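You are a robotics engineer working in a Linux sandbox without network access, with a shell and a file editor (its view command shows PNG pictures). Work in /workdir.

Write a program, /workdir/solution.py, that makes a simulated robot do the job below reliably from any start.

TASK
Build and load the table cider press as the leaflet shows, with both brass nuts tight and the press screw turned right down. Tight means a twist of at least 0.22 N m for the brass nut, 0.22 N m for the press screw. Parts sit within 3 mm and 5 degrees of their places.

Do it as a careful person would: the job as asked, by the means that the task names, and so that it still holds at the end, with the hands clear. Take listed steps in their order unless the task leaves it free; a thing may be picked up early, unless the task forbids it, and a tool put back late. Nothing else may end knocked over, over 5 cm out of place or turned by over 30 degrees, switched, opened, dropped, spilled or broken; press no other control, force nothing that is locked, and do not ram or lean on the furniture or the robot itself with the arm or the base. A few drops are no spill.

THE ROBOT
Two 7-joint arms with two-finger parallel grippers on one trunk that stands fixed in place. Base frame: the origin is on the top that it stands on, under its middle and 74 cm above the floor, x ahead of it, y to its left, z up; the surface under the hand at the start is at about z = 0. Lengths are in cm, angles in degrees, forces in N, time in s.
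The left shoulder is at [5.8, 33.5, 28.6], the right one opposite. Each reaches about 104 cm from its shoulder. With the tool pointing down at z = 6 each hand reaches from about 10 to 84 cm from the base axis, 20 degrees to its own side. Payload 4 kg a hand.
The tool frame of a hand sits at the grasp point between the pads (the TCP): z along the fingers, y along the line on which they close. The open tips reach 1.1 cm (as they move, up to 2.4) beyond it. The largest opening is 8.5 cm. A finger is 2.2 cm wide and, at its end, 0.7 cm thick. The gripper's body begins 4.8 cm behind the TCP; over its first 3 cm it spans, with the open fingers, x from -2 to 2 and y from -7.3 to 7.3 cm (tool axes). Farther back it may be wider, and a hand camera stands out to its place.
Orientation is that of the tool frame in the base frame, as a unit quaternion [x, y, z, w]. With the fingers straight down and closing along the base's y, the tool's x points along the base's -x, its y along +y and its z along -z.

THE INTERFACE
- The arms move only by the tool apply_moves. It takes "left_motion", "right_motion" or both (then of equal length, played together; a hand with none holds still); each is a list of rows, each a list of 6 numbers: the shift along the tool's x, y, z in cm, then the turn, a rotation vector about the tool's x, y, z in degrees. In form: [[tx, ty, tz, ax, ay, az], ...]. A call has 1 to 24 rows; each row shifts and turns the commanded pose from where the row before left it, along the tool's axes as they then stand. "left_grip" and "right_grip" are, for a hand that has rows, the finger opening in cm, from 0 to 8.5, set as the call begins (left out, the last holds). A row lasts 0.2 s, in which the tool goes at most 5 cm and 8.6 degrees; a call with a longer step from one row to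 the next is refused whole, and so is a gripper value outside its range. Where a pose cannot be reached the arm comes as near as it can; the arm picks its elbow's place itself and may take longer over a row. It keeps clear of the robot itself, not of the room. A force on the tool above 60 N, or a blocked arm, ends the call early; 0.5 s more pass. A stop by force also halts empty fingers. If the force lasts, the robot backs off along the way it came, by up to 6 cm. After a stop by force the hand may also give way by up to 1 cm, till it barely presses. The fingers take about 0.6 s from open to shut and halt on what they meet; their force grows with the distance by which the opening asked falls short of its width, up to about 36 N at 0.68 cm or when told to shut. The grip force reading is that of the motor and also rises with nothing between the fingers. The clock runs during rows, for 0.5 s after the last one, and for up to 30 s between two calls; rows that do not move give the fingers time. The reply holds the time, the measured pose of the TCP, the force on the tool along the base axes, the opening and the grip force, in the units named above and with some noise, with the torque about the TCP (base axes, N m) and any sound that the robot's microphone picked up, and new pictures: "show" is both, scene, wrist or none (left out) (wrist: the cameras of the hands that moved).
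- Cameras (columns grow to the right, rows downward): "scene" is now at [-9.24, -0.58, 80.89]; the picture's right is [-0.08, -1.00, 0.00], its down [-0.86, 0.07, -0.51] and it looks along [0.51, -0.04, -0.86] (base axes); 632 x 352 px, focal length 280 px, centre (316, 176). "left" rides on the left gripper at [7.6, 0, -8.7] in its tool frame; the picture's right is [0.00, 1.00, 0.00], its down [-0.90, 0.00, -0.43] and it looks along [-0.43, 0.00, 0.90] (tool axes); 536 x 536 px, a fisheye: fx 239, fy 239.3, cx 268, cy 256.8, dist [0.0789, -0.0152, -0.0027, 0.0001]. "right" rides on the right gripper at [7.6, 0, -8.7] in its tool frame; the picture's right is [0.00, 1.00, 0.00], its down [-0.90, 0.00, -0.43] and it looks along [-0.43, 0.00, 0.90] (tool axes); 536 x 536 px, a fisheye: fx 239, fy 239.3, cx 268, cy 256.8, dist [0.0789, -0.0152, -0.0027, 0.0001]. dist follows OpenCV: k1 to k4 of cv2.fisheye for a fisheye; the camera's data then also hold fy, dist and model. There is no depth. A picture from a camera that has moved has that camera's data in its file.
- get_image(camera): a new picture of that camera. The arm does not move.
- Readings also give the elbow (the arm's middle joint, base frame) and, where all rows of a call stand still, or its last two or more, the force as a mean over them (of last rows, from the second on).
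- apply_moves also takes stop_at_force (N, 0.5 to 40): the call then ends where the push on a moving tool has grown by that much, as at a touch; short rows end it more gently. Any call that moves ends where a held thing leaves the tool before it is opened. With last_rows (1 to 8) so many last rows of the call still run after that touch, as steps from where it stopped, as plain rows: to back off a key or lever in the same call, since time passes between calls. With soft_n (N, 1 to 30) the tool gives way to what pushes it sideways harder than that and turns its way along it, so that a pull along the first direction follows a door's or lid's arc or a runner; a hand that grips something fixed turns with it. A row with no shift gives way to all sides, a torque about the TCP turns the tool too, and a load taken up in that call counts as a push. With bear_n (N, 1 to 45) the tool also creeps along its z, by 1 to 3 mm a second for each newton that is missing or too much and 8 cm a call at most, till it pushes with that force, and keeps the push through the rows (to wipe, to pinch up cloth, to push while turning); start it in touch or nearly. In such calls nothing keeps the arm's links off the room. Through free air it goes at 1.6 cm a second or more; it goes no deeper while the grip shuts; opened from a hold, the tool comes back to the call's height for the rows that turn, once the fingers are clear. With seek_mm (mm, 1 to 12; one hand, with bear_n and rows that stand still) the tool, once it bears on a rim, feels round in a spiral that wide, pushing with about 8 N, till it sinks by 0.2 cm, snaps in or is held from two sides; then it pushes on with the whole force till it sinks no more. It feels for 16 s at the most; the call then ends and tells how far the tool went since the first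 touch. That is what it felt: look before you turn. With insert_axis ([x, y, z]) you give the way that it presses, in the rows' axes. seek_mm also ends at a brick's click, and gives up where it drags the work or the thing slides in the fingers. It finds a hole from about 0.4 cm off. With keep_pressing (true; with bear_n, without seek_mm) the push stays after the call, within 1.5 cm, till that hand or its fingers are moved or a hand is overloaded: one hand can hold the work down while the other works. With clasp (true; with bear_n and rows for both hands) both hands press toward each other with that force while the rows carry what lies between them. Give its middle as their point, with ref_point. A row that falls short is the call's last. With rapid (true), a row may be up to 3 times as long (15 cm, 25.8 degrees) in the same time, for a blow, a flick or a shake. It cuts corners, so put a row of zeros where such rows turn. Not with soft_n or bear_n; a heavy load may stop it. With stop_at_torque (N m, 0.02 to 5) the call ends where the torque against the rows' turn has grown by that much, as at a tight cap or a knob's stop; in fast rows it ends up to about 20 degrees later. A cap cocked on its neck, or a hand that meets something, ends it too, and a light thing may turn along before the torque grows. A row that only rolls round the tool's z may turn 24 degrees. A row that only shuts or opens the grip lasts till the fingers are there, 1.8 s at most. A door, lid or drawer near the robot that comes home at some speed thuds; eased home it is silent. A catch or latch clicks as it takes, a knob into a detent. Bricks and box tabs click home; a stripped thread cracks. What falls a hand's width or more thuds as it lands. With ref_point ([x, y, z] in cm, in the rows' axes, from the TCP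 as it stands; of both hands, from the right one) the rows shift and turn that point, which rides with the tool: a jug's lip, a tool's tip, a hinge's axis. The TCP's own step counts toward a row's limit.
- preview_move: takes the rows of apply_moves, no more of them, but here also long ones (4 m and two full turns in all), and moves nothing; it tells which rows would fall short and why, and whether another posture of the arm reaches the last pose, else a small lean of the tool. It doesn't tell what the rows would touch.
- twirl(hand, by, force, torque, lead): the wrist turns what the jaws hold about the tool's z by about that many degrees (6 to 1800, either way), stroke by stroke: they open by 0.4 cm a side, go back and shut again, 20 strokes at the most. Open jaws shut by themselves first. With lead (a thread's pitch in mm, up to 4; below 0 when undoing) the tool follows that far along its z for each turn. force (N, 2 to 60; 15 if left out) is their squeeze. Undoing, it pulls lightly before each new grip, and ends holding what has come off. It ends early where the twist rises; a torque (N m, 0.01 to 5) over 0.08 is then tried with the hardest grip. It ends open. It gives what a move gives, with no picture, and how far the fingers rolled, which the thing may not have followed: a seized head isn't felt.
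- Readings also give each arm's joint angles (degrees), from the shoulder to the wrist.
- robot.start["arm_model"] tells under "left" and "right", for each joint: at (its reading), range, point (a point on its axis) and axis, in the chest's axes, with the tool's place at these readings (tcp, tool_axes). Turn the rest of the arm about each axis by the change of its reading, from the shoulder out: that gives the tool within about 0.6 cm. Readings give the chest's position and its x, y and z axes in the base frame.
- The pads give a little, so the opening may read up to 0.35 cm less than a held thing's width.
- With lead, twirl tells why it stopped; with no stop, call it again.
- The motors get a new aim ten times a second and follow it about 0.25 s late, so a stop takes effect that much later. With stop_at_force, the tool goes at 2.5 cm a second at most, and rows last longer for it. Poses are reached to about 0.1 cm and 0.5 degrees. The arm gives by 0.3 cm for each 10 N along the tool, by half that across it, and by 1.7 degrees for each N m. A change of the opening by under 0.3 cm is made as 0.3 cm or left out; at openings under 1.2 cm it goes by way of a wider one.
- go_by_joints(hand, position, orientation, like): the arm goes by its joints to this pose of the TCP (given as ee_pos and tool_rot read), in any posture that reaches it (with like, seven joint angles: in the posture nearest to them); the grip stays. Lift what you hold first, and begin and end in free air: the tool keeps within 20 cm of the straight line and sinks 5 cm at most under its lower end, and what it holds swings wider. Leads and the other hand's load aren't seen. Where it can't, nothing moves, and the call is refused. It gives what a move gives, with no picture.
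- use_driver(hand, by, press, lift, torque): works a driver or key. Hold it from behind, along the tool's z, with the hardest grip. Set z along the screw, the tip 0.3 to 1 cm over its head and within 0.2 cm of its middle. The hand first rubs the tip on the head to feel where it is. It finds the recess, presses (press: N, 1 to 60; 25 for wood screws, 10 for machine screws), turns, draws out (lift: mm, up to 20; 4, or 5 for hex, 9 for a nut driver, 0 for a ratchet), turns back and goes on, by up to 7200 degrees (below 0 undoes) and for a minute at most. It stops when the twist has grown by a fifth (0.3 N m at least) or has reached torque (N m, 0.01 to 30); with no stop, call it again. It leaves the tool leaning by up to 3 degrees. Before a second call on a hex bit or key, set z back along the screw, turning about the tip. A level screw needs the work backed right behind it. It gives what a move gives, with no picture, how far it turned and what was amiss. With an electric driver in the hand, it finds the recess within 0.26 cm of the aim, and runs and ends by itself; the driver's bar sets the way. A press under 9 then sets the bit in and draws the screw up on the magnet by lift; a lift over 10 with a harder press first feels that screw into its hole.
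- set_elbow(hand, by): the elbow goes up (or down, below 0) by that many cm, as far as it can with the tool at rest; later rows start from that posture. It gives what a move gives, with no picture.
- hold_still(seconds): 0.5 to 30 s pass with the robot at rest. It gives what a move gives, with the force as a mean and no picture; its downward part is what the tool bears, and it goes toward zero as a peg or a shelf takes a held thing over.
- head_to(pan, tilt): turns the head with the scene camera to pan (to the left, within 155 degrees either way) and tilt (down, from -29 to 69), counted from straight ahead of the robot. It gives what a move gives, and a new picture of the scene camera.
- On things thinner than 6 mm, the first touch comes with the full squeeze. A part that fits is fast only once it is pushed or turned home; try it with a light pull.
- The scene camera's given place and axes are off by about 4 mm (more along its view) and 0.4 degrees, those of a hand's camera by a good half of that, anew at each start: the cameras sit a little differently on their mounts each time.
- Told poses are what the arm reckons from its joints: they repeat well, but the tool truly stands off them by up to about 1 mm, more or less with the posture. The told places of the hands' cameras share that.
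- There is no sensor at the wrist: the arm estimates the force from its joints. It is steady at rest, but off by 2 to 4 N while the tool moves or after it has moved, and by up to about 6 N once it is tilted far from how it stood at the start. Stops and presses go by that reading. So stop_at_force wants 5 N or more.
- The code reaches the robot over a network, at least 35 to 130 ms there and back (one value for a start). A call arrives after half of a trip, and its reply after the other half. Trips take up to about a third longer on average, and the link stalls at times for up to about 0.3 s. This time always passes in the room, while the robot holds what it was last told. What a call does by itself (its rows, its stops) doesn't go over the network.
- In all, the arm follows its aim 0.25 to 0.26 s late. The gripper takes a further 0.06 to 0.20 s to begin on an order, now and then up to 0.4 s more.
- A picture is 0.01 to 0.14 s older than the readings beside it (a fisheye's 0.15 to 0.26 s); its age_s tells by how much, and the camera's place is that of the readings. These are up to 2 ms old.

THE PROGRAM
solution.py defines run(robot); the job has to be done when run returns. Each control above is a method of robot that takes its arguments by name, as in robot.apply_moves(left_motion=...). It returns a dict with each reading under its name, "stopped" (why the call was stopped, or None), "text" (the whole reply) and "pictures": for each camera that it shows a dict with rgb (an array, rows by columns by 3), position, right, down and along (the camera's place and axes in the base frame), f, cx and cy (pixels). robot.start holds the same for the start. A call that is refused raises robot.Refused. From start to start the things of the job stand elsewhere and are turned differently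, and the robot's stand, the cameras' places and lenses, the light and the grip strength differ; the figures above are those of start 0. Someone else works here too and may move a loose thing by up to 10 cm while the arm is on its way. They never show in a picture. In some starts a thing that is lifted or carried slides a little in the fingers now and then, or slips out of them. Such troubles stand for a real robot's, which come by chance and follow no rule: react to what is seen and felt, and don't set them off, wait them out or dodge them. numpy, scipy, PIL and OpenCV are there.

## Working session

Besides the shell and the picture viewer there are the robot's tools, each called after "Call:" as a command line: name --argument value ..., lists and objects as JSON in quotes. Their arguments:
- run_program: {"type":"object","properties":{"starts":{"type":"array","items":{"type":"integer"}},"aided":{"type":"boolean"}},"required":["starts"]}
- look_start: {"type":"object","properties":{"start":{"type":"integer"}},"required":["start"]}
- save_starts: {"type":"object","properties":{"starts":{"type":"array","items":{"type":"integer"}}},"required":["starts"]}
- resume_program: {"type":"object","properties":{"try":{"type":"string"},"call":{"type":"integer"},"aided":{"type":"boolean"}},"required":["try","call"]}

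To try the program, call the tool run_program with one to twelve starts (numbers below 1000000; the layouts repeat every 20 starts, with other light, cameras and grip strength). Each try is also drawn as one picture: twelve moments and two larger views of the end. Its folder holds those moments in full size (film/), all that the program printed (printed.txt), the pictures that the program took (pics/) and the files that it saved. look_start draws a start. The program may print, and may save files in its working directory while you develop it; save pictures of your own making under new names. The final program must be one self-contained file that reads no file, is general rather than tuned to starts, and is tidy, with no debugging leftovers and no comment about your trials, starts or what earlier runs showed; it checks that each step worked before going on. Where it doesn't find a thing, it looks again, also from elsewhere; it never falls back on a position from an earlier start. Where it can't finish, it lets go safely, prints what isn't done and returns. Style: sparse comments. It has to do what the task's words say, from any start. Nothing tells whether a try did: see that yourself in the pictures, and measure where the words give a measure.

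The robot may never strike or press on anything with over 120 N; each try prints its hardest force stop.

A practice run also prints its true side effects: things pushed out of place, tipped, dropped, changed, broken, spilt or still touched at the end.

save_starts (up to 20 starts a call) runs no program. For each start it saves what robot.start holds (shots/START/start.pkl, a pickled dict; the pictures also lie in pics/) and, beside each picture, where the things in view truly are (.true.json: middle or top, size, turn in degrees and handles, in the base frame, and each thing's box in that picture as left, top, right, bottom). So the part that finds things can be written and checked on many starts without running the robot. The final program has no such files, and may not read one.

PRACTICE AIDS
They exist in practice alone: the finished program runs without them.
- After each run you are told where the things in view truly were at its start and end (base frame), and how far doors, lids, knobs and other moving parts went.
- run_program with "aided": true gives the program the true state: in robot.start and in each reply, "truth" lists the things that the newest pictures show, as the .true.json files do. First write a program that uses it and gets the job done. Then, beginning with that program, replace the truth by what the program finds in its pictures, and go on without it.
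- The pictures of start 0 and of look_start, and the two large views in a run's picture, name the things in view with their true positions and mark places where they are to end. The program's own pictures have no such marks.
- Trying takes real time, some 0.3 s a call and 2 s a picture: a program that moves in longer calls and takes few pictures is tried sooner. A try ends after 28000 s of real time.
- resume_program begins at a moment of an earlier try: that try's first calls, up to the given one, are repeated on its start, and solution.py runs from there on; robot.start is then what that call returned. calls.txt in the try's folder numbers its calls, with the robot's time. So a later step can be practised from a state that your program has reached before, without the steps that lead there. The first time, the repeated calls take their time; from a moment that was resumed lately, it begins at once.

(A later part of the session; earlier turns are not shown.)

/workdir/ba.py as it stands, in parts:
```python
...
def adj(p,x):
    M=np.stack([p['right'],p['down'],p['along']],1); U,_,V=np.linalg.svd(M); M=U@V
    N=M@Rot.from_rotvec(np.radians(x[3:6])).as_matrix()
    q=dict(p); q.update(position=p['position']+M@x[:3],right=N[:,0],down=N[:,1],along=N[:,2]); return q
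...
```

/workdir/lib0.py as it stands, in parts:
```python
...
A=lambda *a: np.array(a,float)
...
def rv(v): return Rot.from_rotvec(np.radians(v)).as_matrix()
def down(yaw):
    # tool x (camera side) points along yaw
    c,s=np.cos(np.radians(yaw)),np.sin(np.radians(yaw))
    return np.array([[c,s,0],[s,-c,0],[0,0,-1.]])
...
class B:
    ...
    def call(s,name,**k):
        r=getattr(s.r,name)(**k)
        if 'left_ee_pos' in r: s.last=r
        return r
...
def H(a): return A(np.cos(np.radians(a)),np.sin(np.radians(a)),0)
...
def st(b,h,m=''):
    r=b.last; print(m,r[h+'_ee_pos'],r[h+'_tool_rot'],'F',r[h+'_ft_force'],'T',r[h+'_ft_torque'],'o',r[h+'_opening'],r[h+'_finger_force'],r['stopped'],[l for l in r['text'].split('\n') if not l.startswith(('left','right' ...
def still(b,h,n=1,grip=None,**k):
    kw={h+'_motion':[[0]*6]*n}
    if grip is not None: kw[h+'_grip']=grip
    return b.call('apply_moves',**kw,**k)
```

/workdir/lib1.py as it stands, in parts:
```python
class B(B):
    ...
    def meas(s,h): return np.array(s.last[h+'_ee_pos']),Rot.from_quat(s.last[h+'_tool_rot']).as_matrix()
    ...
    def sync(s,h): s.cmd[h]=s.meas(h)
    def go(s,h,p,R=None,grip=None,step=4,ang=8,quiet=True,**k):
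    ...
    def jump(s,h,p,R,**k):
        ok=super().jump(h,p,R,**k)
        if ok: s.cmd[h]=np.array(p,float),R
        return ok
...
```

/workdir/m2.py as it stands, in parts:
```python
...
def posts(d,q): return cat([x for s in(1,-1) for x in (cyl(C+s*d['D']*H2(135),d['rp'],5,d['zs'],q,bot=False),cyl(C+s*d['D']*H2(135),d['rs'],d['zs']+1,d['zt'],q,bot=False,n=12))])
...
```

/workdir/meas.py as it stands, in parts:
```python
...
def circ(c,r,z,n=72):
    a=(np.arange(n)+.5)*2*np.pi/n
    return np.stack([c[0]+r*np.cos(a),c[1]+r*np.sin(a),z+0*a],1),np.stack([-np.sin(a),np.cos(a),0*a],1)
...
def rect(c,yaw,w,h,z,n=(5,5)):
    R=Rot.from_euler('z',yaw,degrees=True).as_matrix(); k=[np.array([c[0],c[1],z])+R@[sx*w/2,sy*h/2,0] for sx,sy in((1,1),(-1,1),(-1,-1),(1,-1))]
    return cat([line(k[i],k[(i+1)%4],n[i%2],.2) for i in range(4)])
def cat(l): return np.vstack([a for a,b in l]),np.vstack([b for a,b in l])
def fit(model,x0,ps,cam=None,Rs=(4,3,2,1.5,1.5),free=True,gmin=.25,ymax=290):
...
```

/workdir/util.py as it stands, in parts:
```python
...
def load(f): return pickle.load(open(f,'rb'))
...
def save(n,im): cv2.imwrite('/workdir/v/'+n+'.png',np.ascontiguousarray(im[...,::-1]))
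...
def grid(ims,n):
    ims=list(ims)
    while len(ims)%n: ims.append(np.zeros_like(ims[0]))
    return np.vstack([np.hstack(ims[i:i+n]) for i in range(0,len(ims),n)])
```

```bash
cd /workdir; head -12 runs/007*/printed.txt | cut -c1-200; python3 - <<'E'
from util import *
import glob
D=glob.glob('runs/007*')[0]
L=lambda n: load(f'{D}/{n}.pkl')[0]
save('m0',grid([L(n)['rgb'][:420] for n in ('h3','b2','p1','p3','c2','c3')],3))
E
```

```text
refused it found no way there; nothing moved
left BAD [51.19 -5.32 24.18] err [2.18 2.87 2.24] [ 4.2 -7.4  1.5] [-16.4, 112.4, -76.7, 73.3, -45.3, 73.4, 153.0] [-2.4, -1.1, -1.9] 8.51 57.5 stopped in row 20 (left hand): the arm w
right go [ 75.55 -29.63   4.05] err [-0.02  0.09  0.02] [-0.1 -0.2 -0.1]  [1.6, -1.2, 1.3] 3.47 62.8 
hoop [75.53, -29.55, 4.09] [0.61, 0.793, -0.002, 0.001] F [2.3, -0.9, 1.1] T [0.22, 0.44, 0.05] o 1.76 36.0 None ['the left forearm leant on something, up to 6 N', 'hardest press of base, trunk or arm
lift [44.98, -19.87, 37.98] [0.61, 0.793, -0.002, 0.001] F [-1.5, 0.8, -1.1] T [-0.03, -0.13, 0.0] o 1.76 35.2 None ['the left forearm leant on something, up to 6 N', 'hardest press of base, trunk or 
right go [ 68.47 -13.29   9.95] err [-0.01  0.08  0.06] [-0.1 -0.2  0.2]  [1.5, 0.4, 1.5] 4.0 88.5 
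bag [68.43, -13.24, 10.0] [0.381, 0.925, 0.001, 0.002] F [-0.4, -1.7, 1.2] T [0.1, 0.1, 0.13] o 2.09 35.4 None ['the left forearm leant on something, up to 7 N', 'hardest press of base, trunk or arm s
right BAD [ 68.47 -13.29  34.  ] err [-0.1   0.06 -2.7 ] [-0.1 -0.2  0.2] [17.1, 62.6, -40.3, 2.3, 39.7, 115.4, 116.5] [0.3, -1.1, -3.5] 2.09 91.6 
lift [68.38, -13.23, 31.35] [0.381, 0.925, 0.001, 0.002] F [0.4, -1.0, -3.3] T [0.26, -0.01, -0.09] o 2.09 35.8 None ['the left forearm leant on something, up to 7 N', 'hardest press of base, trunk or
right go [42.78 -8.08 11.  ] err [0.02 0.17 1.91] [ 0.1 -0.1  0. ]  [2.8, -3.6, -0.8] 2.09 101.3 stopped in row 10 (right hand): the forc
left BAD [51.19 -5.32 24.18] err [1.18 4.19 2.31] [-0.6 -1.3  1.7] [-18.9, 113.4, -77.0, 76.7, -44.0, 72.0, 155.6] [-2.8, 1.4, -0.1] 8.51 105.3 stopped in row 4 (left hand): the arm wa
right go [ 68.  -43.7   5.5] err [0.09 0.06 0.06] [-0.3  0.1 -0. ]  [0.6, 0.0, 0.6] 6.05 111.3 
```

View /workdir/v/m0.png

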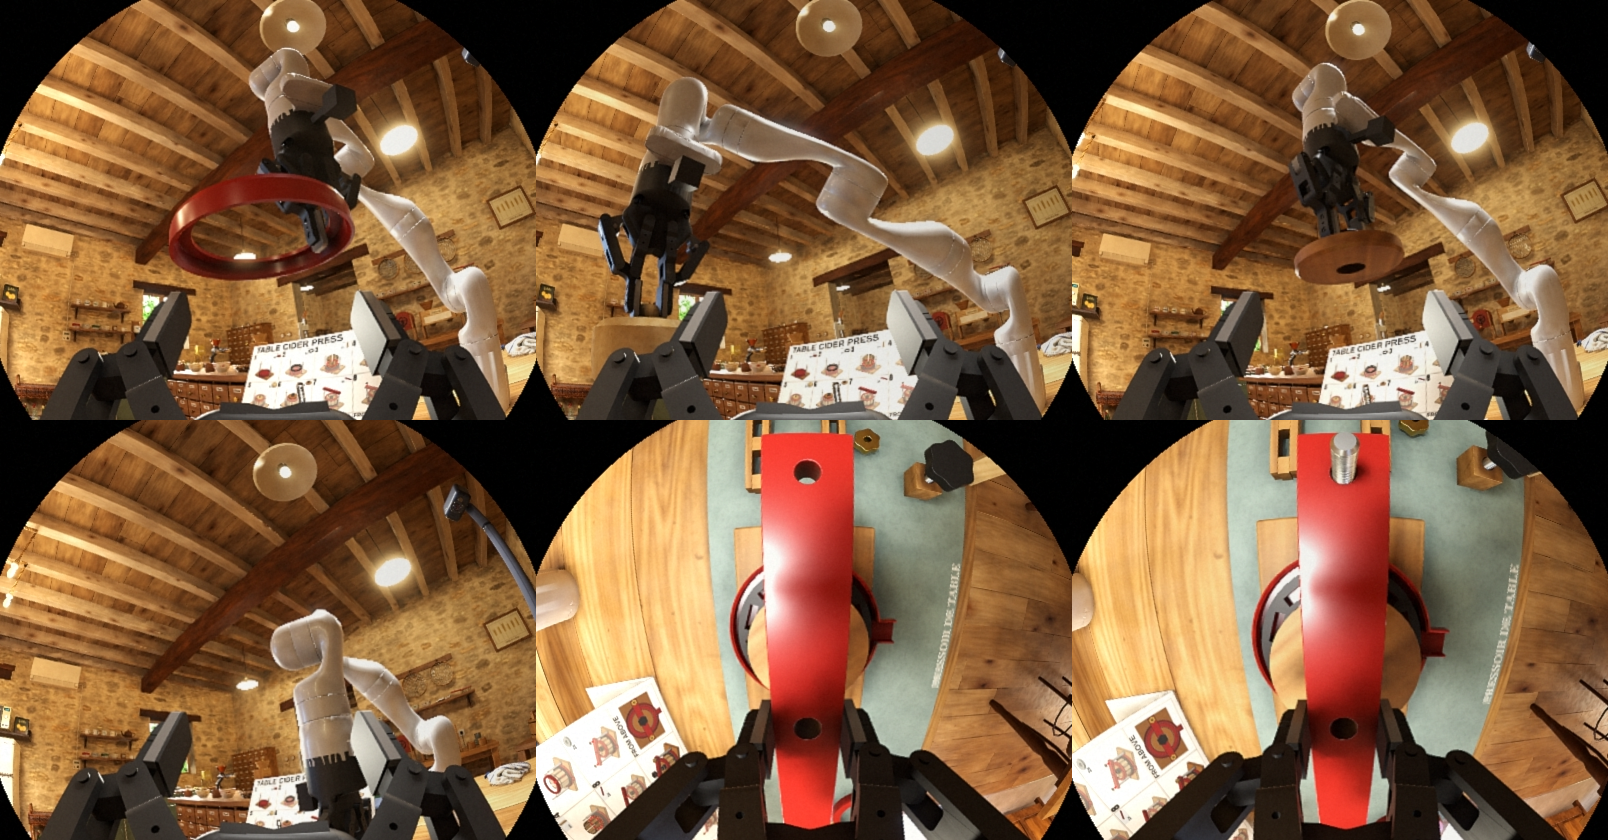

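```bash
cd /workdir; python3 - <<'E'
from meas import *
L3=lambda n: load(f'runs/003_start0/{n}.pkl')[0]
L=lambda n: load(f'runs/004_start0/{n}.pkl')[0]
d,_=load('d.pkl')
def ring(d,q):
    c=np.array([57.28,-27.58]); l=[circ(c,8.03,3.4),circ(c,5.72,3.4)]
    c=np.array([42.78,-8.08]); l+=[circ(c,9.27,d['tz']),circ(c,8.82,d['tz']),rect(c,135,25.4,17,d['z'],(12,12)),rect([54.8,3.9],135,25.4,3.4,3.2,(12,4)),circ([25.1,33.6],1.3,2.4,16)]
    return cat(l)
pl=[L(f'l{i}') for i in range(6)]+[L3(f'b{i}') for i in range(4)]
d,cam=fit(ring,dict(tz=5,z=3),pl)
pickle.dump(cam,open('caml.pkl','wb'))
b0,b1,b2,b3=[adj(L3(f'b{i}'),cam) for i in range(4)]
f=lambda x,y,i,j: ((x+.5-965*i)/1.8-.5,(y+.5-756*j)/1.8-.5)
print('nut1',tri([(b0,f(424,179,0,0)),(b1,f(1225,437,1,0)),(b2,f(445,1255,0,1)),(b3,f(1558,810,1,1))]))
print('nut2',tri([(b0,f(589,132,0,0)),(b1,f(1358,388,1,0)),(b3,f(1677,799,1,1))]))
print('w1',tri([(b0,f(721,118,0,0)),(b1,f(1507,344,1,0)),(b2,f(701,1179,0,1))]))
print('w2',tri([(b0,f(659,49,0,0)),(b1,f(1437,272,1,0)),(b2,f(655,1122,0,1))]))
print('knob',tri([(b0,f(438,326,0,0)),(b3,f(1609,882,1,1)),(b2,f(467,1407,0,1))]))
save('m0',grid([top(b0,(31,14.4),3,6,60),top(b1,(29.5,23.5),3,6,60),top(b1,(23,31.5),2.4,12,30),top(b0,(39.1,15.8),10,8,45)],4))
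E
tail -1 runs/007*/calls.txt
```

```text
{'tz': (4.84, 0.015), 'z': (3.066, 0.02)} cam [-0.121  0.118 -0.032  0.011 -0.033  0.826] med 0.564 2438
nut1 (array([30.97, 14.41,  2.54]), [array([-0.8,  0.6]), array([0.6, 0.1]), array([1.8, 0.4]), array([-1.6, -1.1])])
nut2 (array([27.92, 24.52,  2.65]), [array([-0.3,  0.9]), array([1.5, 0.8]), array([-0.8, -1.4])])
w1 (array([25.27, 33.74,  2.18]), [array([-0.6, -0.2]), array([ 0.3, -0. ]), array([0.3, 0.2])])
w2 (array([20.95, 29.45,  2.  ]), [array([-0.6, -0.1]), array([-0.1,  0.5]), array([ 0.7, -0.3])])
knob (array([39.31, 15.73,  9.95]), [array([-0.8,  0.7]), array([-0.6, -0.5]), array([ 1. , -0.1])])
113 159.9 s get_image
```

View /workdir/v/m0.png

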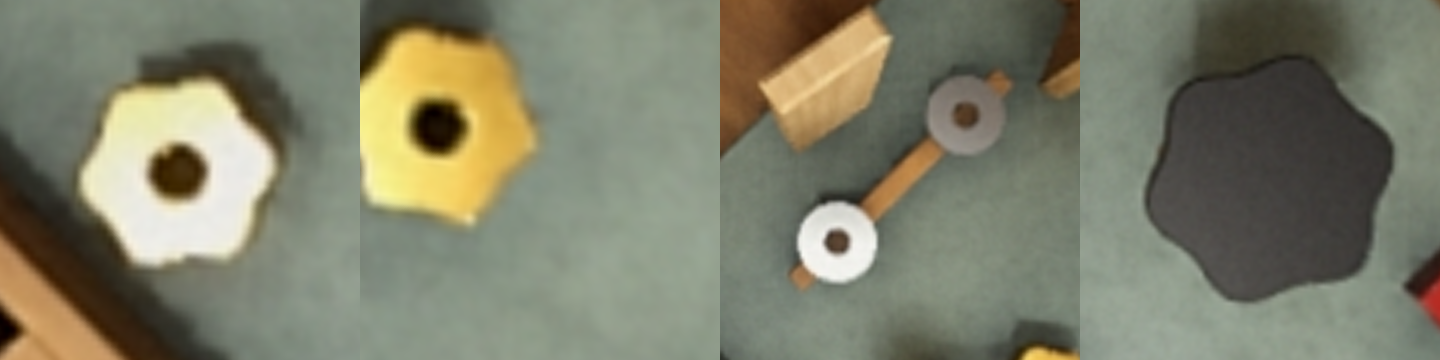

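```bash
cd /workdir; cat >> lib1.py <<'E'
    def shot(s,h,name,n=3):
        r=still(s,h,n,show='wrist'); p=r['pictures'][h]
        pickle.dump((p,s.last['text'],s.meas(h),r.get('truth')),open(name+'.pkl','wb')); return p
    def twirl(s,h,**k):
        r=s.call('twirl',hand=h,**k); s.sync(h); st(s,h,'twirl %s t=%s'%(k,r['time'])); print('   ',r[h+'_joint angles']); return r
E
cat > x6.py <<'E'
import time
def run(robot):
    t0=time.time()
    b=B(robot); C=A(42.78,-8.08,0); h='left'
    still(b,h,1,5); b.go(h,C+32*Z)
    b.jump(h,A(36,22,34),down(225),like=[0,0,0,100,0,70,130])
    P=C+11*H(135)
    for i,(p,y) in enumerate([(A(33,18,17),225),(A(30,22,17),135),(A(35,14,17),45)]):
        b.go(h,p+A(0,0,8),down(y)); b.go(h,p); b.shot(h,f'n{i}')
    b.go(h,A(34,26,22),down(135))
    R=rv(13*H(135))@down(225)
    W=A(25.12,33.62,2.2); b.go(h,W-R[:,2]*16,R,grip=4); b.shot(h,'w0')
    b.go(h,W-R[:,2]*(2.42-.35),step=1.5,quiet=False); b.shot(h,'w1'); still(b,h,1,0); st(b,h,'washer')
    b.go(h,W-R[:,2]*18); b.shot(h,'w2')
    o=-R[:,2]*(2.42-.35)
    b.go(h,A(35,18,30)); b.go(h,P+o+30*Z); b.go(h,P+o+23*Z); b.go(h,P+o+22*Z,step=.5,quiet=False); b.shot(h,'w3')
    b.go(h,P+o+18.8*Z,step=.3,stop_at_force=6,quiet=False); b.shot(h,'w4')
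    if b.cmd[h][0][2]>22.5: still(b,h,2,bear_n=6,seek_mm=4,insert_axis=list(R.T@-Z)); st(b,h,'seek'); b.sync(h)
    still(b,h,1,3.6); b.go(h,P+30*Z,down(225)); b.shot(h,'w5')
    N=A(30.97,14.41,0)
    b.go(h,N+30*Z,down(210),grip=4.6); b.go(h,N+14*Z); b.shot(h,'n3'); b.go(h,N+(1.5+2.35)*Z,step=1.5,quiet=False); still(b,h,1,0); st(b,h,'nut'); b.shot(h,'n4')
    b.go(h,N+30*Z); b.go(h,P+30*Z,down(180)); b.go(h,P+26*Z); b.go(h,P+24.8*Z,step=.5,quiet=False); b.shot(h,'n5')
    b.go(h,P+22*Z,step=.2,stop_at_force=6,quiet=False); b.shot(h,'n6')
    print('real',time.time()-t0,b.last['time'])
    b.twirl(h,by=360,lead=1.25,torque=.3); b.shot(h,'n7')
    print('real',time.time()-t0,b.last['time'])
E
cat lib0.py lib1.py x6.py > solution.py
```

```text
(no output)
```

Call:
resume_program --try "runs/007_start0" --call 113

```text
start 0: the program ran to its end; ended at 268 s after 46 calls; force stops 1, the hardest at 69 N; side effects: press base is still touched; picture: runs/008_start0/film.png
truly, at the start (base frame, cm): slotted foot ring middle [57.3, -27.6, 2.3], turned 135.0 degrees; press stave middle [20.4, 33.6, 6.2], turned -55.0 degrees; press stave middle [8.8, 23.4, 6.2], turned 12.0 degrees; press stave middle [23.3, 16.3, 6.2], turned -135.0 degrees; press stave middle [13.1, 19.7, 6.2], turned 0.0 degrees; press stave middle [18.7, 15.3, 6.2], turned -129.0 degrees; press stave middle [42.3, 23.6, 6.2], turned -75.0 degrees; press stave middle [28.7, 35.9, 6.2], turned 158.0 degrees; press stave middle [23.9, 22.1, 6.2], turned -118.0 degrees; press stave middle [20.7, 12.4, 6.2], turned 124.0 degrees; press stave middle [12.4, 9.8, 6.2], turned -86.0 degrees; top hoop middle [82.3, -27.8, 2.2], turned -129.0 degrees; apple pulp bag middle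 [68.5, -13.3, 5.2], turned 135.0 degrees; pressing plate middle [68.0, -43.7, 3.2], turned 86.0 degrees; cross beam middle [54.8, 3.9, 2.2], turned 135.0 degrees; washer middle [25.1, 33.6, 2.2], turned 135.0 degrees
truly, at the end (base frame, cm): slotted foot ring middle [42.8, -8.1, 4.7], turned 135.0 degrees; press stave middle [20.4, 33.6, 6.2], turned -55.0 degrees; press stave middle [8.8, 23.4, 6.2], turned 12.0 degrees; press stave middle [23.3, 16.3, 6.2], turned -135.0 degrees; press stave middle [13.1, 19.7, 6.2], turned 0.0 degrees; press stave middle [18.7, 15.3, 6.2], turned -129.0 degrees; press stave middle [42.3, 23.6, 6.2], turned -75.0 degrees; press stave middle [30.4, 4.4, 2.7], turned -112.0 degrees; press stave middle [23.9, 22.1, 6.2], turned -118.0 degrees; press stave middle [20.7, 12.4, 6.2], turned 124.0 degrees; press stave middle [12.4, 9.8, 6.2], turned -86.0 degrees; top hoop middle [82.3, -27.9, 2.2], turned -129.0 degrees; apple pulp bag middle [42.8, -8.0, 8.1], turned 135.0 degrees; pressing plate middle [43.0, -8.1, 12.1], turned 85.0 degrees; cross beam middle [42.7, -8.1, 17.8], turned 135.0 degrees; washer middle [25.1, 33.6, 2.2], turned 135.0 degrees
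left jump [36. 22. 34.] [36.08, 21.93, 34.01] [19.0, 1.5, -1.0, 98.9, 0.0, 79.5, 114.9] 166.6 None
left BAD [35. 14. 25.] err [-1.43  1.86 -2.06] [-0.1 -0.2 23.5] [-8.4, 76.4, -127.8, 112.6, 60.0, 117.4, 175.2] [-1.0, 0.7, 0.3] 4.97 180.2 
left BAD [25.45 33.95  4.22] err [0.22 0.39 2.27] [ 1.6 -1.7 -0.1] [-62.9, 64.8, -88.8, 140.9, 64.1, 65.0, 64.2] [-3.0, 0.4, 6.3] 3.96 192.2 stopped in row 10 (left hand): the force
washer [25.64, 34.33, 6.64] [-0.379, 0.92, -0.037, -0.089] F [-0.8, 1.0, 1.1] T [-0.14, -0.11, -0.1] o 0.32 30.1 None ['hardest press of base, trunk or arm so far: 55 N', 'stops so far: 3, the hardest at 69 N']
left go [3.533e+01 3.000e-02 2.402e+01] err [0.04 0.18 0.26] [-0.3  0.5 -0.1]  [-1.0, 0.9, 1.2] 0.32 203.8 
left go [3.533e+01 3.000e-02 2.082e+01] err [0.02 0.2  2.87] [-0.3  0.5 -0.1]  [-0.8, 1.6, 1.4] 0.32 206.5 stopped in row 5 (left hand): the force 
seek [35.16, 0.2, 23.75] [-0.365, 0.926, -0.037, -0.093] F [-2.1, -2.5, 5.7] T [-0.05, -0.25, -0.12] o 0.32 30.0 None ['the left tool went since the first touch: [-0.2, -0.01, 0.06]', 'hardest press of base, trunk or arm so far: 55 N', 'stops so far: 3, the hardest at 69 N']
left go [30.97 14.41  3.85] err [ 0.03  0.29 -0.17] [ 0.3 -0.1 -0.2]  [-1.8, 0.1, 1.4] 4.61 235.8 
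nut [31.02, 14.71, 3.66] [-0.257, 0.966, 0.001, 0.002] F [-2.1, -0.6, 1.3] T [0.19, -0.32, -0.01] o 3.31 35.9 None ['hardest press of base, trunk or arm so far: 55 N', 'stops so far: 3, the hardest at 69 N']
left go [35.  -0.3 24.8] err [ 0.02  0.2  -0.21] [ 0.3 -0.2 -0.1]  [-0.4, -0.6, 0.6] 3.31 243.4 
left go [35.  -0.3 22. ] err [-0.06  0.2   1.84] [ 0.3 -0.2 -0.1]  [-1.5, 0.0, 1.4] 3.31 246.5 stopped in row 7 (left hand): the force 
real 154.88210248947144 247.7
twirl {'by': 360, 'lead': 1.25, 'torque': 0.3} t=267.1 [34.89, -0.12, 23.49] [0.866, -0.499, -0.002, -0.004] F [-2.6, 0.3, 2.4] T [0.16, -0.01, -0.01] o 0.72 35.6 the grip shut on nothing ['heard: thud', 'hardest press of base, trunk or arm so far: 55 N', 'stops so far: 3, the hardest at 69 N', 'fingers rolled: 60.0', 'strokes: 1', 'stopped: the grip shut on nothing']
    [18.8, 28.8, -45.9, 92.0, 22.0, 69.0, -9.4]
real 190.0539186000824 268.2
```

```bash
cd /workdir; head -5 runs/008*/printed.txt | cut -c1-200; cat > show.py <<'E'
import sys,glob
from util import *
D=glob.glob(f'runs/{sys.argv[1]}*')[0]
L=lambda n: load(f'{D}/{n}.pkl')[0]
save('m0',grid([cv2.resize(L(n)['rgb'][140:390,143:393],None,fx=1.6,fy=1.6,interpolation=cv2.INTER_CUBIC) for n in sys.argv[2:]],4))
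E
python3 show.py 008 w1 w2 w3 w5 n4 n5 n6 n7
```

```text
left jump [36. 22. 34.] [36.08, 21.93, 34.01] [19.0, 1.5, -1.0, 98.9, 0.0, 79.5, 114.9] 166.6 None
left BAD [35. 14. 25.] err [-1.43  1.86 -2.06] [-0.1 -0.2 23.5] [-8.4, 76.4, -127.8, 112.6, 60.0, 117.4, 175.2] [-1.0, 0.7, 0.3] 4.97 180.2 
left BAD [25.45 33.95  4.22] err [0.22 0.39 2.27] [ 1.6 -1.7 -0.1] [-62.9, 64.8, -88.8, 140.9, 64.1, 65.0, 64.2] [-3.0, 0.4, 6.3] 3.96 192.2 stopped in row 10 (left hand): the force
washer [25.64, 34.33, 6.64] [-0.379, 0.92, -0.037, -0.089] F [-0.8, 1.0, 1.1] T [-0.14, -0.11, -0.1] o 0.32 30.1 None ['hardest press of base, trunk or arm so far: 55 N', 'stops so far: 3, the hardest
left go [3.533e+01 3.000e-02 2.402e+01] err [0.04 0.18 0.26] [-0.3  0.5 -0.1]  [-1.0, 0.9, 1.2] 0.32 203.8 
```

View /workdir/v/m0.png

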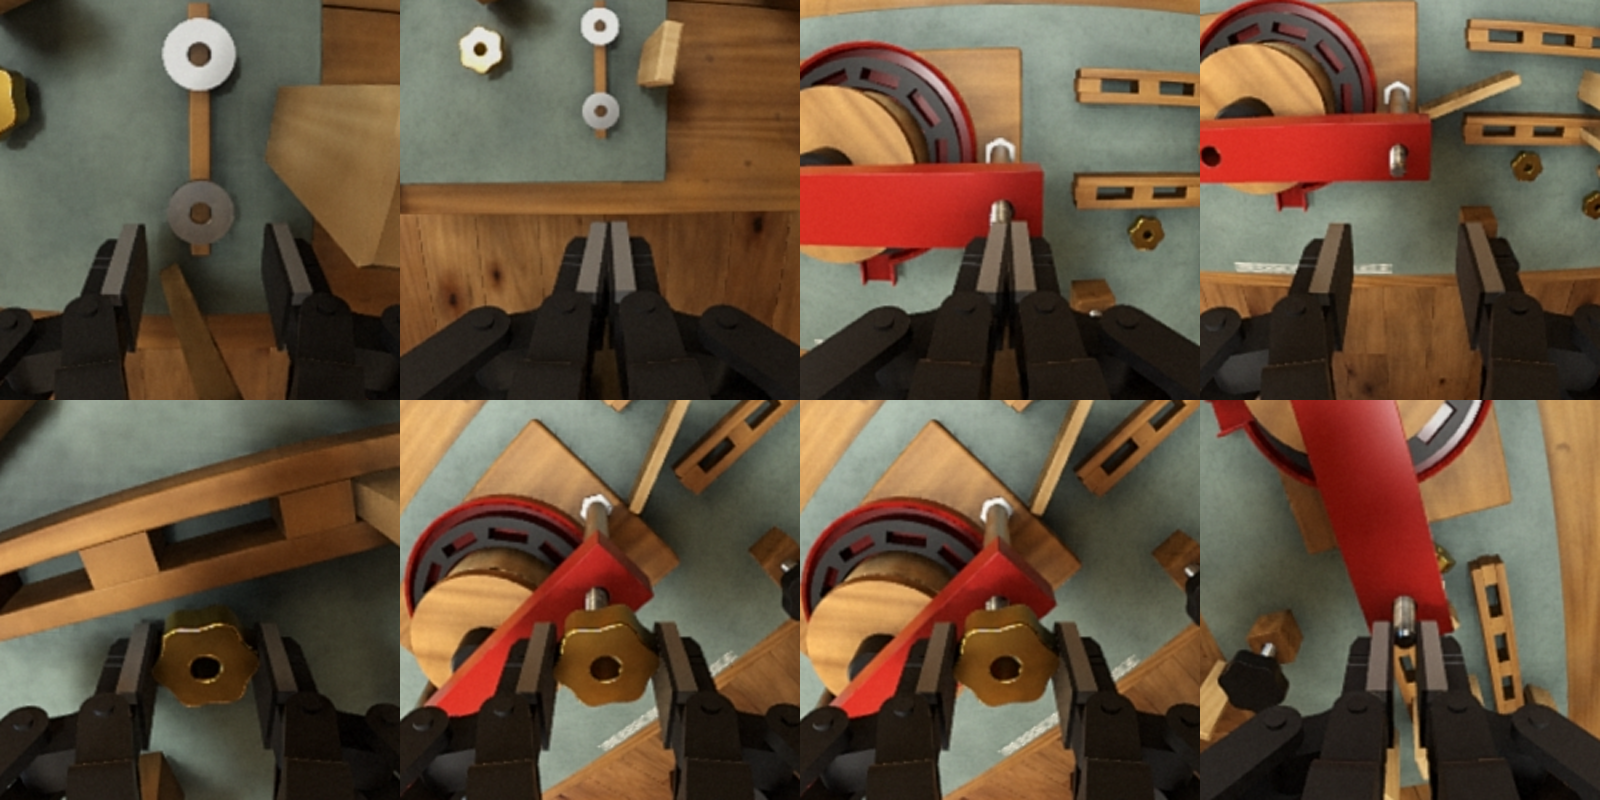

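```bash
mkdir -p /workdir/src; cd /workdir
cat > src/10_geometry.py <<'E'
"""Builds and loads the table cider press. Lengths are in cm, angles in degrees, poses are 4x4 matrices."""
import itertools

import cv2
import numpy as np
from scipy.spatial.transform import Rotation

UP = np.array([0.0, 0.0, 1.0])


class Trouble(Exception):
    """A step did not work out."""


# ---------------------------------------------------------------- geometry

def length(v):
    return np.sqrt(np.einsum('...i,...i', v, v))


def unit(v):
    v = np.asarray(v, float)
    return v / (length(v)[..., None] + 1e-12)


def wrap(angle, period=360):
    return (angle + period / 2) % period - period / 2


def heading(angle):
    a = np.radians(angle)
    return np.stack([np.cos(a), np.sin(a), 0 * a], -1)


def bearing(v):
    return np.degrees(np.arctan2(v[..., 1], v[..., 0]))


def pose(shift=(0, 0, 0), turn=(0, 0, 0)):
    shift, turn = np.broadcast_arrays(np.asarray(shift, float), np.asarray(turn, float))
    T = np.zeros(shift.shape[:-1] + (4, 4))
    T[..., :3, :3] = Rotation.from_rotvec(np.radians(turn).reshape(-1, 3)).as_matrix().reshape(T[..., :3, :3].shape)
    T[..., :3, 3] = shift
    T[..., 3, 3] = 1
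    return T


def spin(angle):
    return pose(turn=np.multiply.outer(angle, UP))


def pitch(angle):
    return pose(turn=np.multiply.outer(angle, [0, 1, 0]))


def level(place, yaw=0):
    return pose(place) @ spin(yaw)


def down(place, yaw):
    """The tool pointing down, with its camera on the side that yaw gives."""
    return level(place, yaw) @ pose(turn=(180, 0, 0))


def inverse(T):
    return np.linalg.inv(T)


def at(T):
    return T[..., :3, 3]


def axis(T, i):
    return T[..., :3, i]


def turn_of(T):
    R = T[..., :3, :3]
    return np.degrees(Rotation.from_matrix(R.reshape(-1, 3, 3)).as_rotvec()).reshape(R.shape[:-1])


def carry(T, points):
    return points @ np.swapaxes(T[..., :3, :3], -1, -2) + T[..., None, :3, 3]


def moved(T, by):
    T = np.array(np.broadcast_to(T, np.broadcast_shapes(T.shape[:-2], np.shape(by)[:-1]) + (4, 4)))
    T[..., :3, 3] += by
    return T


def raised(T, by):
    return moved(T, np.multiply.outer(by, UP))


def angle_between(a, b):
    return np.degrees(np.arctan2(length(np.cross(a, b)), (a * b).sum(-1)))


def swing(a, b):
    """The shortest turn from direction a to direction b."""
    return unit(np.cross(a, b)) * angle_between(a, b)[..., None]


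def turned(T, turn):
    """T turned about its own origin, by a turn given in the outer frame."""
    out = pose(turn=turn) @ T
    out[..., :3, 3] = at(T)
    return out


def lean(T):
    return angle_between(axis(T, 2), UP)
E
cat > src/50_arm.py <<'E'


# ---------------------------------------------------------------- arms

class Arm:
    def __init__(self, robot, side):
        self.robot, self.side = robot, side
        self.reading = robot.start
        self.aim = self.tool
        self.mount = np.zeros(6)
        self.load = None
        model = robot.start['arm_model'][side]
        points = np.array(model['point']) + robot.start['chest position']
        axes = np.array(model['axis'])
        links = np.diff([points[1], points[3], points[5], np.add(model['tcp'], robot.start['chest position'])], axis=0)
        self.shoulder = np.r_[points[0, :2], points[1, 2]]
        self.upper, self.fore, self.hand = length(links)
        self.sense = np.sign([axes[0, 2], 1, 1, 1, axes[4] @ links[1], 1, axes[6] @ links[2]])

    @property
    def tool(self):
        turn = Rotation.from_quat(self.reading[self.side + '_tool_rot']).as_rotvec(degrees=True)
        return pose(self.reading[self.side + '_ee_pos'], turn)

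    @property
    def opening(self):
        return self.reading[self.side + '_opening']

    @property
    def joints(self):
        return np.array(self.reading[self.side + '_joint angles'])

    def posture(self, T):
        """Joint angles with the elbow on top, and how far (cm) the pose lies inside the arm's reach."""
        z = axis(T, 2)
        span = at(T) - self.hand * z - self.shoulder
        far, out = length(span), heading(bearing(span))
        reach = np.clip(far, self.upper - self.fore + 0.1, self.upper + self.fore - 0.1)
        bend = np.arccos((reach ** 2 - self.upper ** 2 - self.fore ** 2) / (2 * self.upper * self.fore))
        rise = np.radians(angle_between(span, UP)) - np.arcsin(self.fore * np.sin(bend) / reach)
        fore = np.sin(rise + bend)[..., None] * out + np.cos(rise + bend)[..., None] * UP
        hinge, wrist = np.cross(UP, out), unit(np.cross(fore, z))

        def about(a, b, c):
            return np.degrees(np.arctan2((np.cross(a, b) * c).sum(-1), (a * b).sum(-1)))

        q = np.stack([bearing(span), np.degrees(rise), 0 * far, np.degrees(bend), about(hinge, wrist, fore),
                      angle_between(fore, z), about(-wrist, axis(T, 1), z)], -1)
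        room = np.min([far - 25.5, self.upper + self.fore - 1.2 - far, length(span[..., :2]) - 12,
                       (112 - q[..., 5]) / 4, (q[..., 5] - 10) / 4, (135 - abs(q[..., 4])) / 4], 0)
        return q * self.sense, room

    def room(self, T):
        q, room = self.posture(T)
        return np.minimum(room, (168 - abs(q[..., 6])) / 4)

    def sweep(self, places, goal):
        """Poses along a line of places; the tool turns between the second and the last but one of them, the
        way round that keeps the last joint off its stops."""
        leans = [swing(-UP, axis(T, 2)) for T in (self.aim, goal)]
        yaws = [bearing(axis(turned(T, -s), 0)) for T, s in zip((self.aim, goal), leans)]
        q0, q1 = self.posture(self.aim)[0], self.posture(goal)[0]
        q0[6] = self.joints[6] + wrap(q0[6] - self.joints[6])
        change = (q1 - q0) * self.sense
        expected = change[0] - change[6]
        yaw = expected + wrap(yaws[1] - yaws[0] - expected)
        places = np.array(places)
        gaps = length(np.diff(places, axis=0))
        share = gaps + 1e-3
        if len(gaps) > 2:
            share[[0, -1]] = 0
        share /= share.sum()
        cost = np.maximum(gaps, share * (abs(yaw) + length(leans[1] - leans[0])) / 4) + 1e-6
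        knots = np.r_[0, np.cumsum(cost)]
        s = np.unique(np.r_[np.linspace(0, knots[-1], int(knots[-1] / 2) + 2), knots])
        part = np.interp(s, knots, np.r_[0, np.cumsum(share)])
        line = np.stack([np.interp(s, knots, c) for c in places.T], -1)
        return turned(down(line, yaws[0] + part * yaw), leans[0] + part[:, None] * (leans[1] - leans[0]))

    def send(self, rows, grip=None, **options):
        options[self.side + '_motion'] = [[float(v) for v in row] for row in rows]
        if grip is not None:
            options[self.side + '_grip'] = float(np.clip(grip, 0, 8.5))
        self.reading = self.robot.apply_moves(**options)
        return self.reading['stopped']

    def rows(self, path, step, ease):
        steps = inverse(path[:-1]) @ path[1:]
        turns = turn_of(steps)
        knots = np.r_[0, np.cumsum(np.maximum(length(at(steps)) / step, length(turns) / 8.2) + 1e-9)]
        total = knots[-1]
        if ease and total > 1.5:
            s = np.r_[0, np.linspace(0.45, total - 0.45, int(np.ceil(total - 0.9)) + 1), total]
        else:
            s = np.linspace(0, total, int(np.ceil(total)) + 1)
        i = np.minimum(np.searchsorted(knots, s, 'right') - 1, len(steps) - 1)
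        part = ((s - knots[i]) / (knots[i + 1] - knots[i]))[:, None]
        poses = path[i] @ pose(at(steps)[i] * part, turns[i] * part)
        steps = inverse(poses[:-1]) @ poses[1:]
        return list(np.hstack([at(steps), turn_of(steps)]))

    def follow(self, path, step=4.5, grip=None, look=False, **options):
        """Runs along the poses. Gives the reason if the robot stopped on the way."""
        rows = self.rows(path, step, step > 1) + [np.zeros(6)] * (3 if look else 0)
        stopped = None
        for i in range(0, len(rows), 24):
            if look and i + 24 >= len(rows):
                options['show'] = 'wrist'
            stopped = self.send(rows[i:i + 24], grip, **options)
            if stopped:
                break
        self.aim = path[-1]
        if stopped:
            way = unit(at(path[-1]) - at(path[0]))
            self.aim = moved(self.aim, way * (way @ (at(self.tool) - at(self.aim))))
        self.trim(1 if stopped and 'measured one' in stopped else 0.3)
        return stopped

    def trim(self, share):
        """Draws the reckoned command towards the measured pose."""
        error = inverse(self.aim) @ self.tool
        if length(at(error)) > 0.5 or length(turn_of(error)) > 2:
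            share = 1
        self.aim = self.aim @ pose(at(error) * share, turn_of(error) * share)

    def line(self, goal, step=4.5, **options):
        return self.follow(np.array([self.aim, goal]), step, **options)

    def grip(self, opening):
        self.send([np.zeros(6)], opening)
        return self.opening

    def off(self, goal):
        error = inverse(goal) @ self.tool
        return length(at(error)) > 0.6 or length(turn_of(error)) > 2.5
E
cat > x7.py <<'E'

import pickle,time
def run(robot):
    t0=time.time()
    L,R=Arm(robot,'left'),Arm(robot,'right'); out={'start':robot.start,'views':[]}
    def go(a,p,yaw,look=True,tilt=0):
        g=down(p,yaw)@pitch(tilt); s=a.follow(a.sweep([at(a.aim),at(g)],g),look=look)
        if s or a.off(g): print('OFF',a.side,p,yaw,s,a.joints,a.posture(g))
        if look: out['views'].append((a.side,a.reading['pictures'][a.side],a.tool,a.opening,a.joints,a.posture(g)[0],a.reading.get('truth')))
    def cam(a,x,y,z,yaw,**k): go(a,np.array([x,y,z])-7.6*heading(yaw),yaw,**k)
    b=[t for t in robot.start['truth']['things'] if t['name']=='washer'][0]['centre'] if isinstance(robot.start['truth'],dict) else None
    if b is None:
        tr=robot.start['truth']; print(type(tr),str(tr)[:300]); b=[t for t in tr if t['name']=='washer'][0]['centre']
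    C=np.array([b[0]+17.68,b[1]-41.68,0])
    go(L,[32,42,36],120,False)
    for yaw in (170,60,-60): go(R,C+[0,0,28]-2*heading(yaw),yaw)
    cam(R,56,-22,28,-100); cam(R,68,-32,24,0,tilt=8); cam(R,68,-14,24,20,tilt=8)
    cam(R,24,-12,33,120)
    go(R,[42,-42,38],90,False)
    out['scene']=robot.get_image(camera='scene')['pictures']['scene']
    cam(L,24,30,32,90);cam(L,14,16,32,150); cam(L,20,2,32,-160 if 0 else 110); cam(L,34,16,32,60)
    for yaw in (75,-45,-165): go(L,C+[0,0,28]-2*heading(yaw),yaw)
    pickle.dump(out,open('survey.pkl','wb'))
    print('real',round(t0%10000),round(time.time()-t0),L.reading['time'])
E
cat src/10_geometry.py src/50_arm.py x7.py > solution.py; python3 - <<'E'
exec(open('/workdir/solution.py').read())
class Rb: start=pickle.load(open('/workdir/shots/0/start.pkl','rb'))
for s in ('left','right'):
    a=Arm(Rb,s); print(a.shoulder,a.upper,a.fore,a.hand,a.sense,a.posture(a.tool),a.joints)
L=Arm(Rb,'left'); print(L.posture(down([36,22,34],225)), '[19.0, 1.5, -1.0, 98.9, 0.0, 79.5, 114.9]')
R=Arm(Rb,'right'); print(R.posture(down([60,-30,8],270)),'[3.8, 44.5, 1.7, 84.2, -1.8, 51.3, -91.4]')
g=down([32,42,36],120);p=L.sweep([at(L.aim),at(g)],g); print(np.round(L.rows(p,4.5,True),2), L.posture(p)[0][:,6].round())
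print((down([0,0,0],0)@pitch(8)).round(2))
for a,x,y,z,yaw,t in [(R,68,-32,24,0,8),(R,68,-14,24,20,8),(R,56,-22,28,-100,0),(R,24,-12,33,120,0),(L,24,30,32,90,0),(L,14,16,32,150,0),(L,20,2,32,110,0),(L,34,16,32,60,0)]:
    g=down(np.array([x,y,z])-7.6*heading(yaw),yaw)@pitch(t); print(a.posture(g)[0].round(),a.room(g).round(1))
for C in ([42.8,-8.1,0],[49.9,-1,0]):
  for a,ys in ((R,(170,60,-60)),(L,(75,-45,-165))):
    for yaw in ys: g=down(np.array(C)+[0,0,28]-2*heading(yaw),yaw); print(a.posture(g)[0].round(),a.room(g).round(1))
E
```

```text
[ 6.   33.   28.59] 42.08196882276304 31.450260730238792 30.950027463638868 [-1.  1.  1.  1.  1.  1.  1.] (array([ 2.09641382e+01,  1.12413753e+01,  0.00000000e+00,  9.51869853e+01,
       -1.11541394e-01,  7.35305630e+01,  1.58952854e+02]), np.float64(9.61735925286699)) [-21.7  19.6 -57.7  93.8  17.   75.9 141.2]
[  6.   -33.    28.59] 42.08346706249379 31.442789316471274 30.95002100160838 [ 1.  1.  1.  1. -1.  1. -1.] (array([ 2.29975801e+01,  1.23654200e+01,  0.00000000e+00,  9.04365952e+01,
       -2.66692787e-15,  7.71979847e+01,  1.57117011e+02]), np.float64(8.700503818710345)) [ -7.6  16.4 -40.3  89.4  10.7  78.2 146.3]
(array([2.01363034e+01, 1.39626937e+00, 0.00000000e+00, 9.90631409e+01,
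       2.90123059e-15, 7.95405897e+01, 1.14863697e+02]), np.float64(8.114852573388681)) [19.0, 1.5, -1.0, 98.9, 0.0, 79.5, 114.9]
(array([ 3.17983012e+00,  4.45480806e+01,  0.00000000e+00,  8.40863262e+01,
       -5.52257118e-16,  5.13655932e+01, -9.31798301e+01]), np.float64(10.341398309334673)) [3.8, 44.5, 1.7, 84.2, -1.8, 51.3, -91.4]
[[ 0.12  0.28 -0.07 -0.   -0.   -3.69]
 [ 0.22  0.63 -0.16 -0.   -0.   -8.13]
 [ 0.13  0.66 -0.16 -0.   -0.   -8.13]
 [ 0.04  0.67 -0.16 -0.   -0.   -8.13]
 [-0.06  0.67 -0.16 -0.   -0.   -8.13]
 [-0.15  0.66 -0.16 -0.   -0.   -8.13]
 [-0.24  0.63 -0.16 -0.   -0.   -8.13]
 [-0.33  0.59 -0.16 -0.   -0.   -8.13]
 [-0.41  0.53 -0.16 -0.   -0.   -8.13]
 [-0.48  0.47 -0.16 -0.   -0.   -8.13]
 [-0.54  0.4  -0.16 -0.   -0.   -8.13]
 [-0.59  0.32 -0.16 -0.   -0.   -8.13]
 [-0.63  0.23 -0.16  0.   -0.   -8.13]
 [-0.66  0.14 -0.16  0.   -0.   -8.13]
 [-0.67  0.05 -0.16  0.   -0.   -8.13]
 [-0.67 -0.05 -0.16  0.   -0.   -8.13]
 [-0.66 -0.14 -0.16  0.   -0.   -8.13]
 [-0.63 -0.24 -0.16  0.   -0.   -8.13]
 [-0.59 -0.32 -0.16  0.   -0.   -8.13]
 [-0.54 -0.4  -0.16  0.   -0.   -8.13]
 [-0.48 -0.47 -0.16  0.   -0.   -8.13]
 [-0.4  -0.54 -0.16  0.   -0.   -8.13]
 [-0.32 -0.59 -0.16  0.   -0.   -8.13]
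 [-0.24 -0.63 -0.16  0.    0.   -8.13]
 [-0.15 -0.66 -0.16  0.    0.   -8.13]
 [-0.05 -0.67 -0.16  0.    0.   -8.13]
 [ 0.04 -0.67 -0.16  0.    0.   -8.13]
 [ 0.14 -0.66 -0.16  0.    0.   -8.13]
 [ 0.23 -0.63 -0.16  0.    0.   -8.13]
 [ 0.32 -0.59 -0.16  0.    0.   -8.13]
 [ 0.4  -0.54 -0.16  0.    0.   -8.13]
 [ 0.47 -0.48 -0.16  0.    0.   -8.13]
 [ 0.53 -0.41 -0.16  0.    0.   -8.13]
 [ 0.59 -0.33 -0.16  0.    0.   -8.13]
 [ 0.63 -0.25 -0.16 -0.    0.   -8.13]
 [ 0.65 -0.15 -0.16 -0.    0.   -8.13]
 [ 0.67 -0.06 -0.16 -0.    0.   -8.13]
 [ 0.3   0.02 -0.07 -0.    0.   -3.69]] [ 159.  152.  145.  137.  130.  123.  116.  109.  102.   95.   88.   81.
   74.   67.   60.   53.   46.   39.   32.   26.   19.   12.    5.   -2.
   -8.  -15.  -22.  -28.  -35.  -42.  -48.  -55.  -62.  -68.  -75.  -81.
  -88.  -94. -101.]
[[ 0.99  0.    0.14  0.  ]
 [ 0.   -1.   -0.    0.  ]
 [ 0.14  0.   -0.99  0.  ]
 [ 0.    0.    0.    1.  ]]
[ 1. 29.  0. 81.  0. 62. -1.] 12.5
[16. 33.  0. 74. -1. 65.  4.] 11.8
[  20.   34.    0.   65.   -0.   82. -120.] 7.6
[ 33.  -6.   0. 108.   0.  78.  87.] 8.5
[  30.  -14.    0.  116.    0.   78. -120.] 8.5
[ 55.  -7.   0. 111.   0.  76. 155.] 3.2
[  66.   15.    0.   87.    0.   78. -176.] -2.1
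[  44.    4.    0.  100.    0.   76. -104.] 9.0
[ 32.  22.   0.  84.  -0.  74. 138.] 7.6
[33. 18.  0. 90.  0. 72. 27.] 10.0
[ 37.  20.   0.  87.  -0.  73. -97.] 9.7
[  50.   36.    0.   60.    0.   84. -125.] 7.1
[48. 32.  0. 68. -0. 80. -3.] 8.0
[ 46.  36.   0.  60.   0.  83. 119.] 7.1
[ 35.  36.   0.  61.  -0.  83. 135.] 7.3
[35. 31.  0. 70.  0. 79. 25.] 8.1
[ 38.  34.   0.  64.  -0.  82. -98.] 7.6
[  40.   37.    0.   60.    0.   84. -115.] 7.1
[37. 32.  0. 67. -0. 81.  8.] 7.9
[ 36.  37.   0.  58.   0.  84. 129.] 6.9
```

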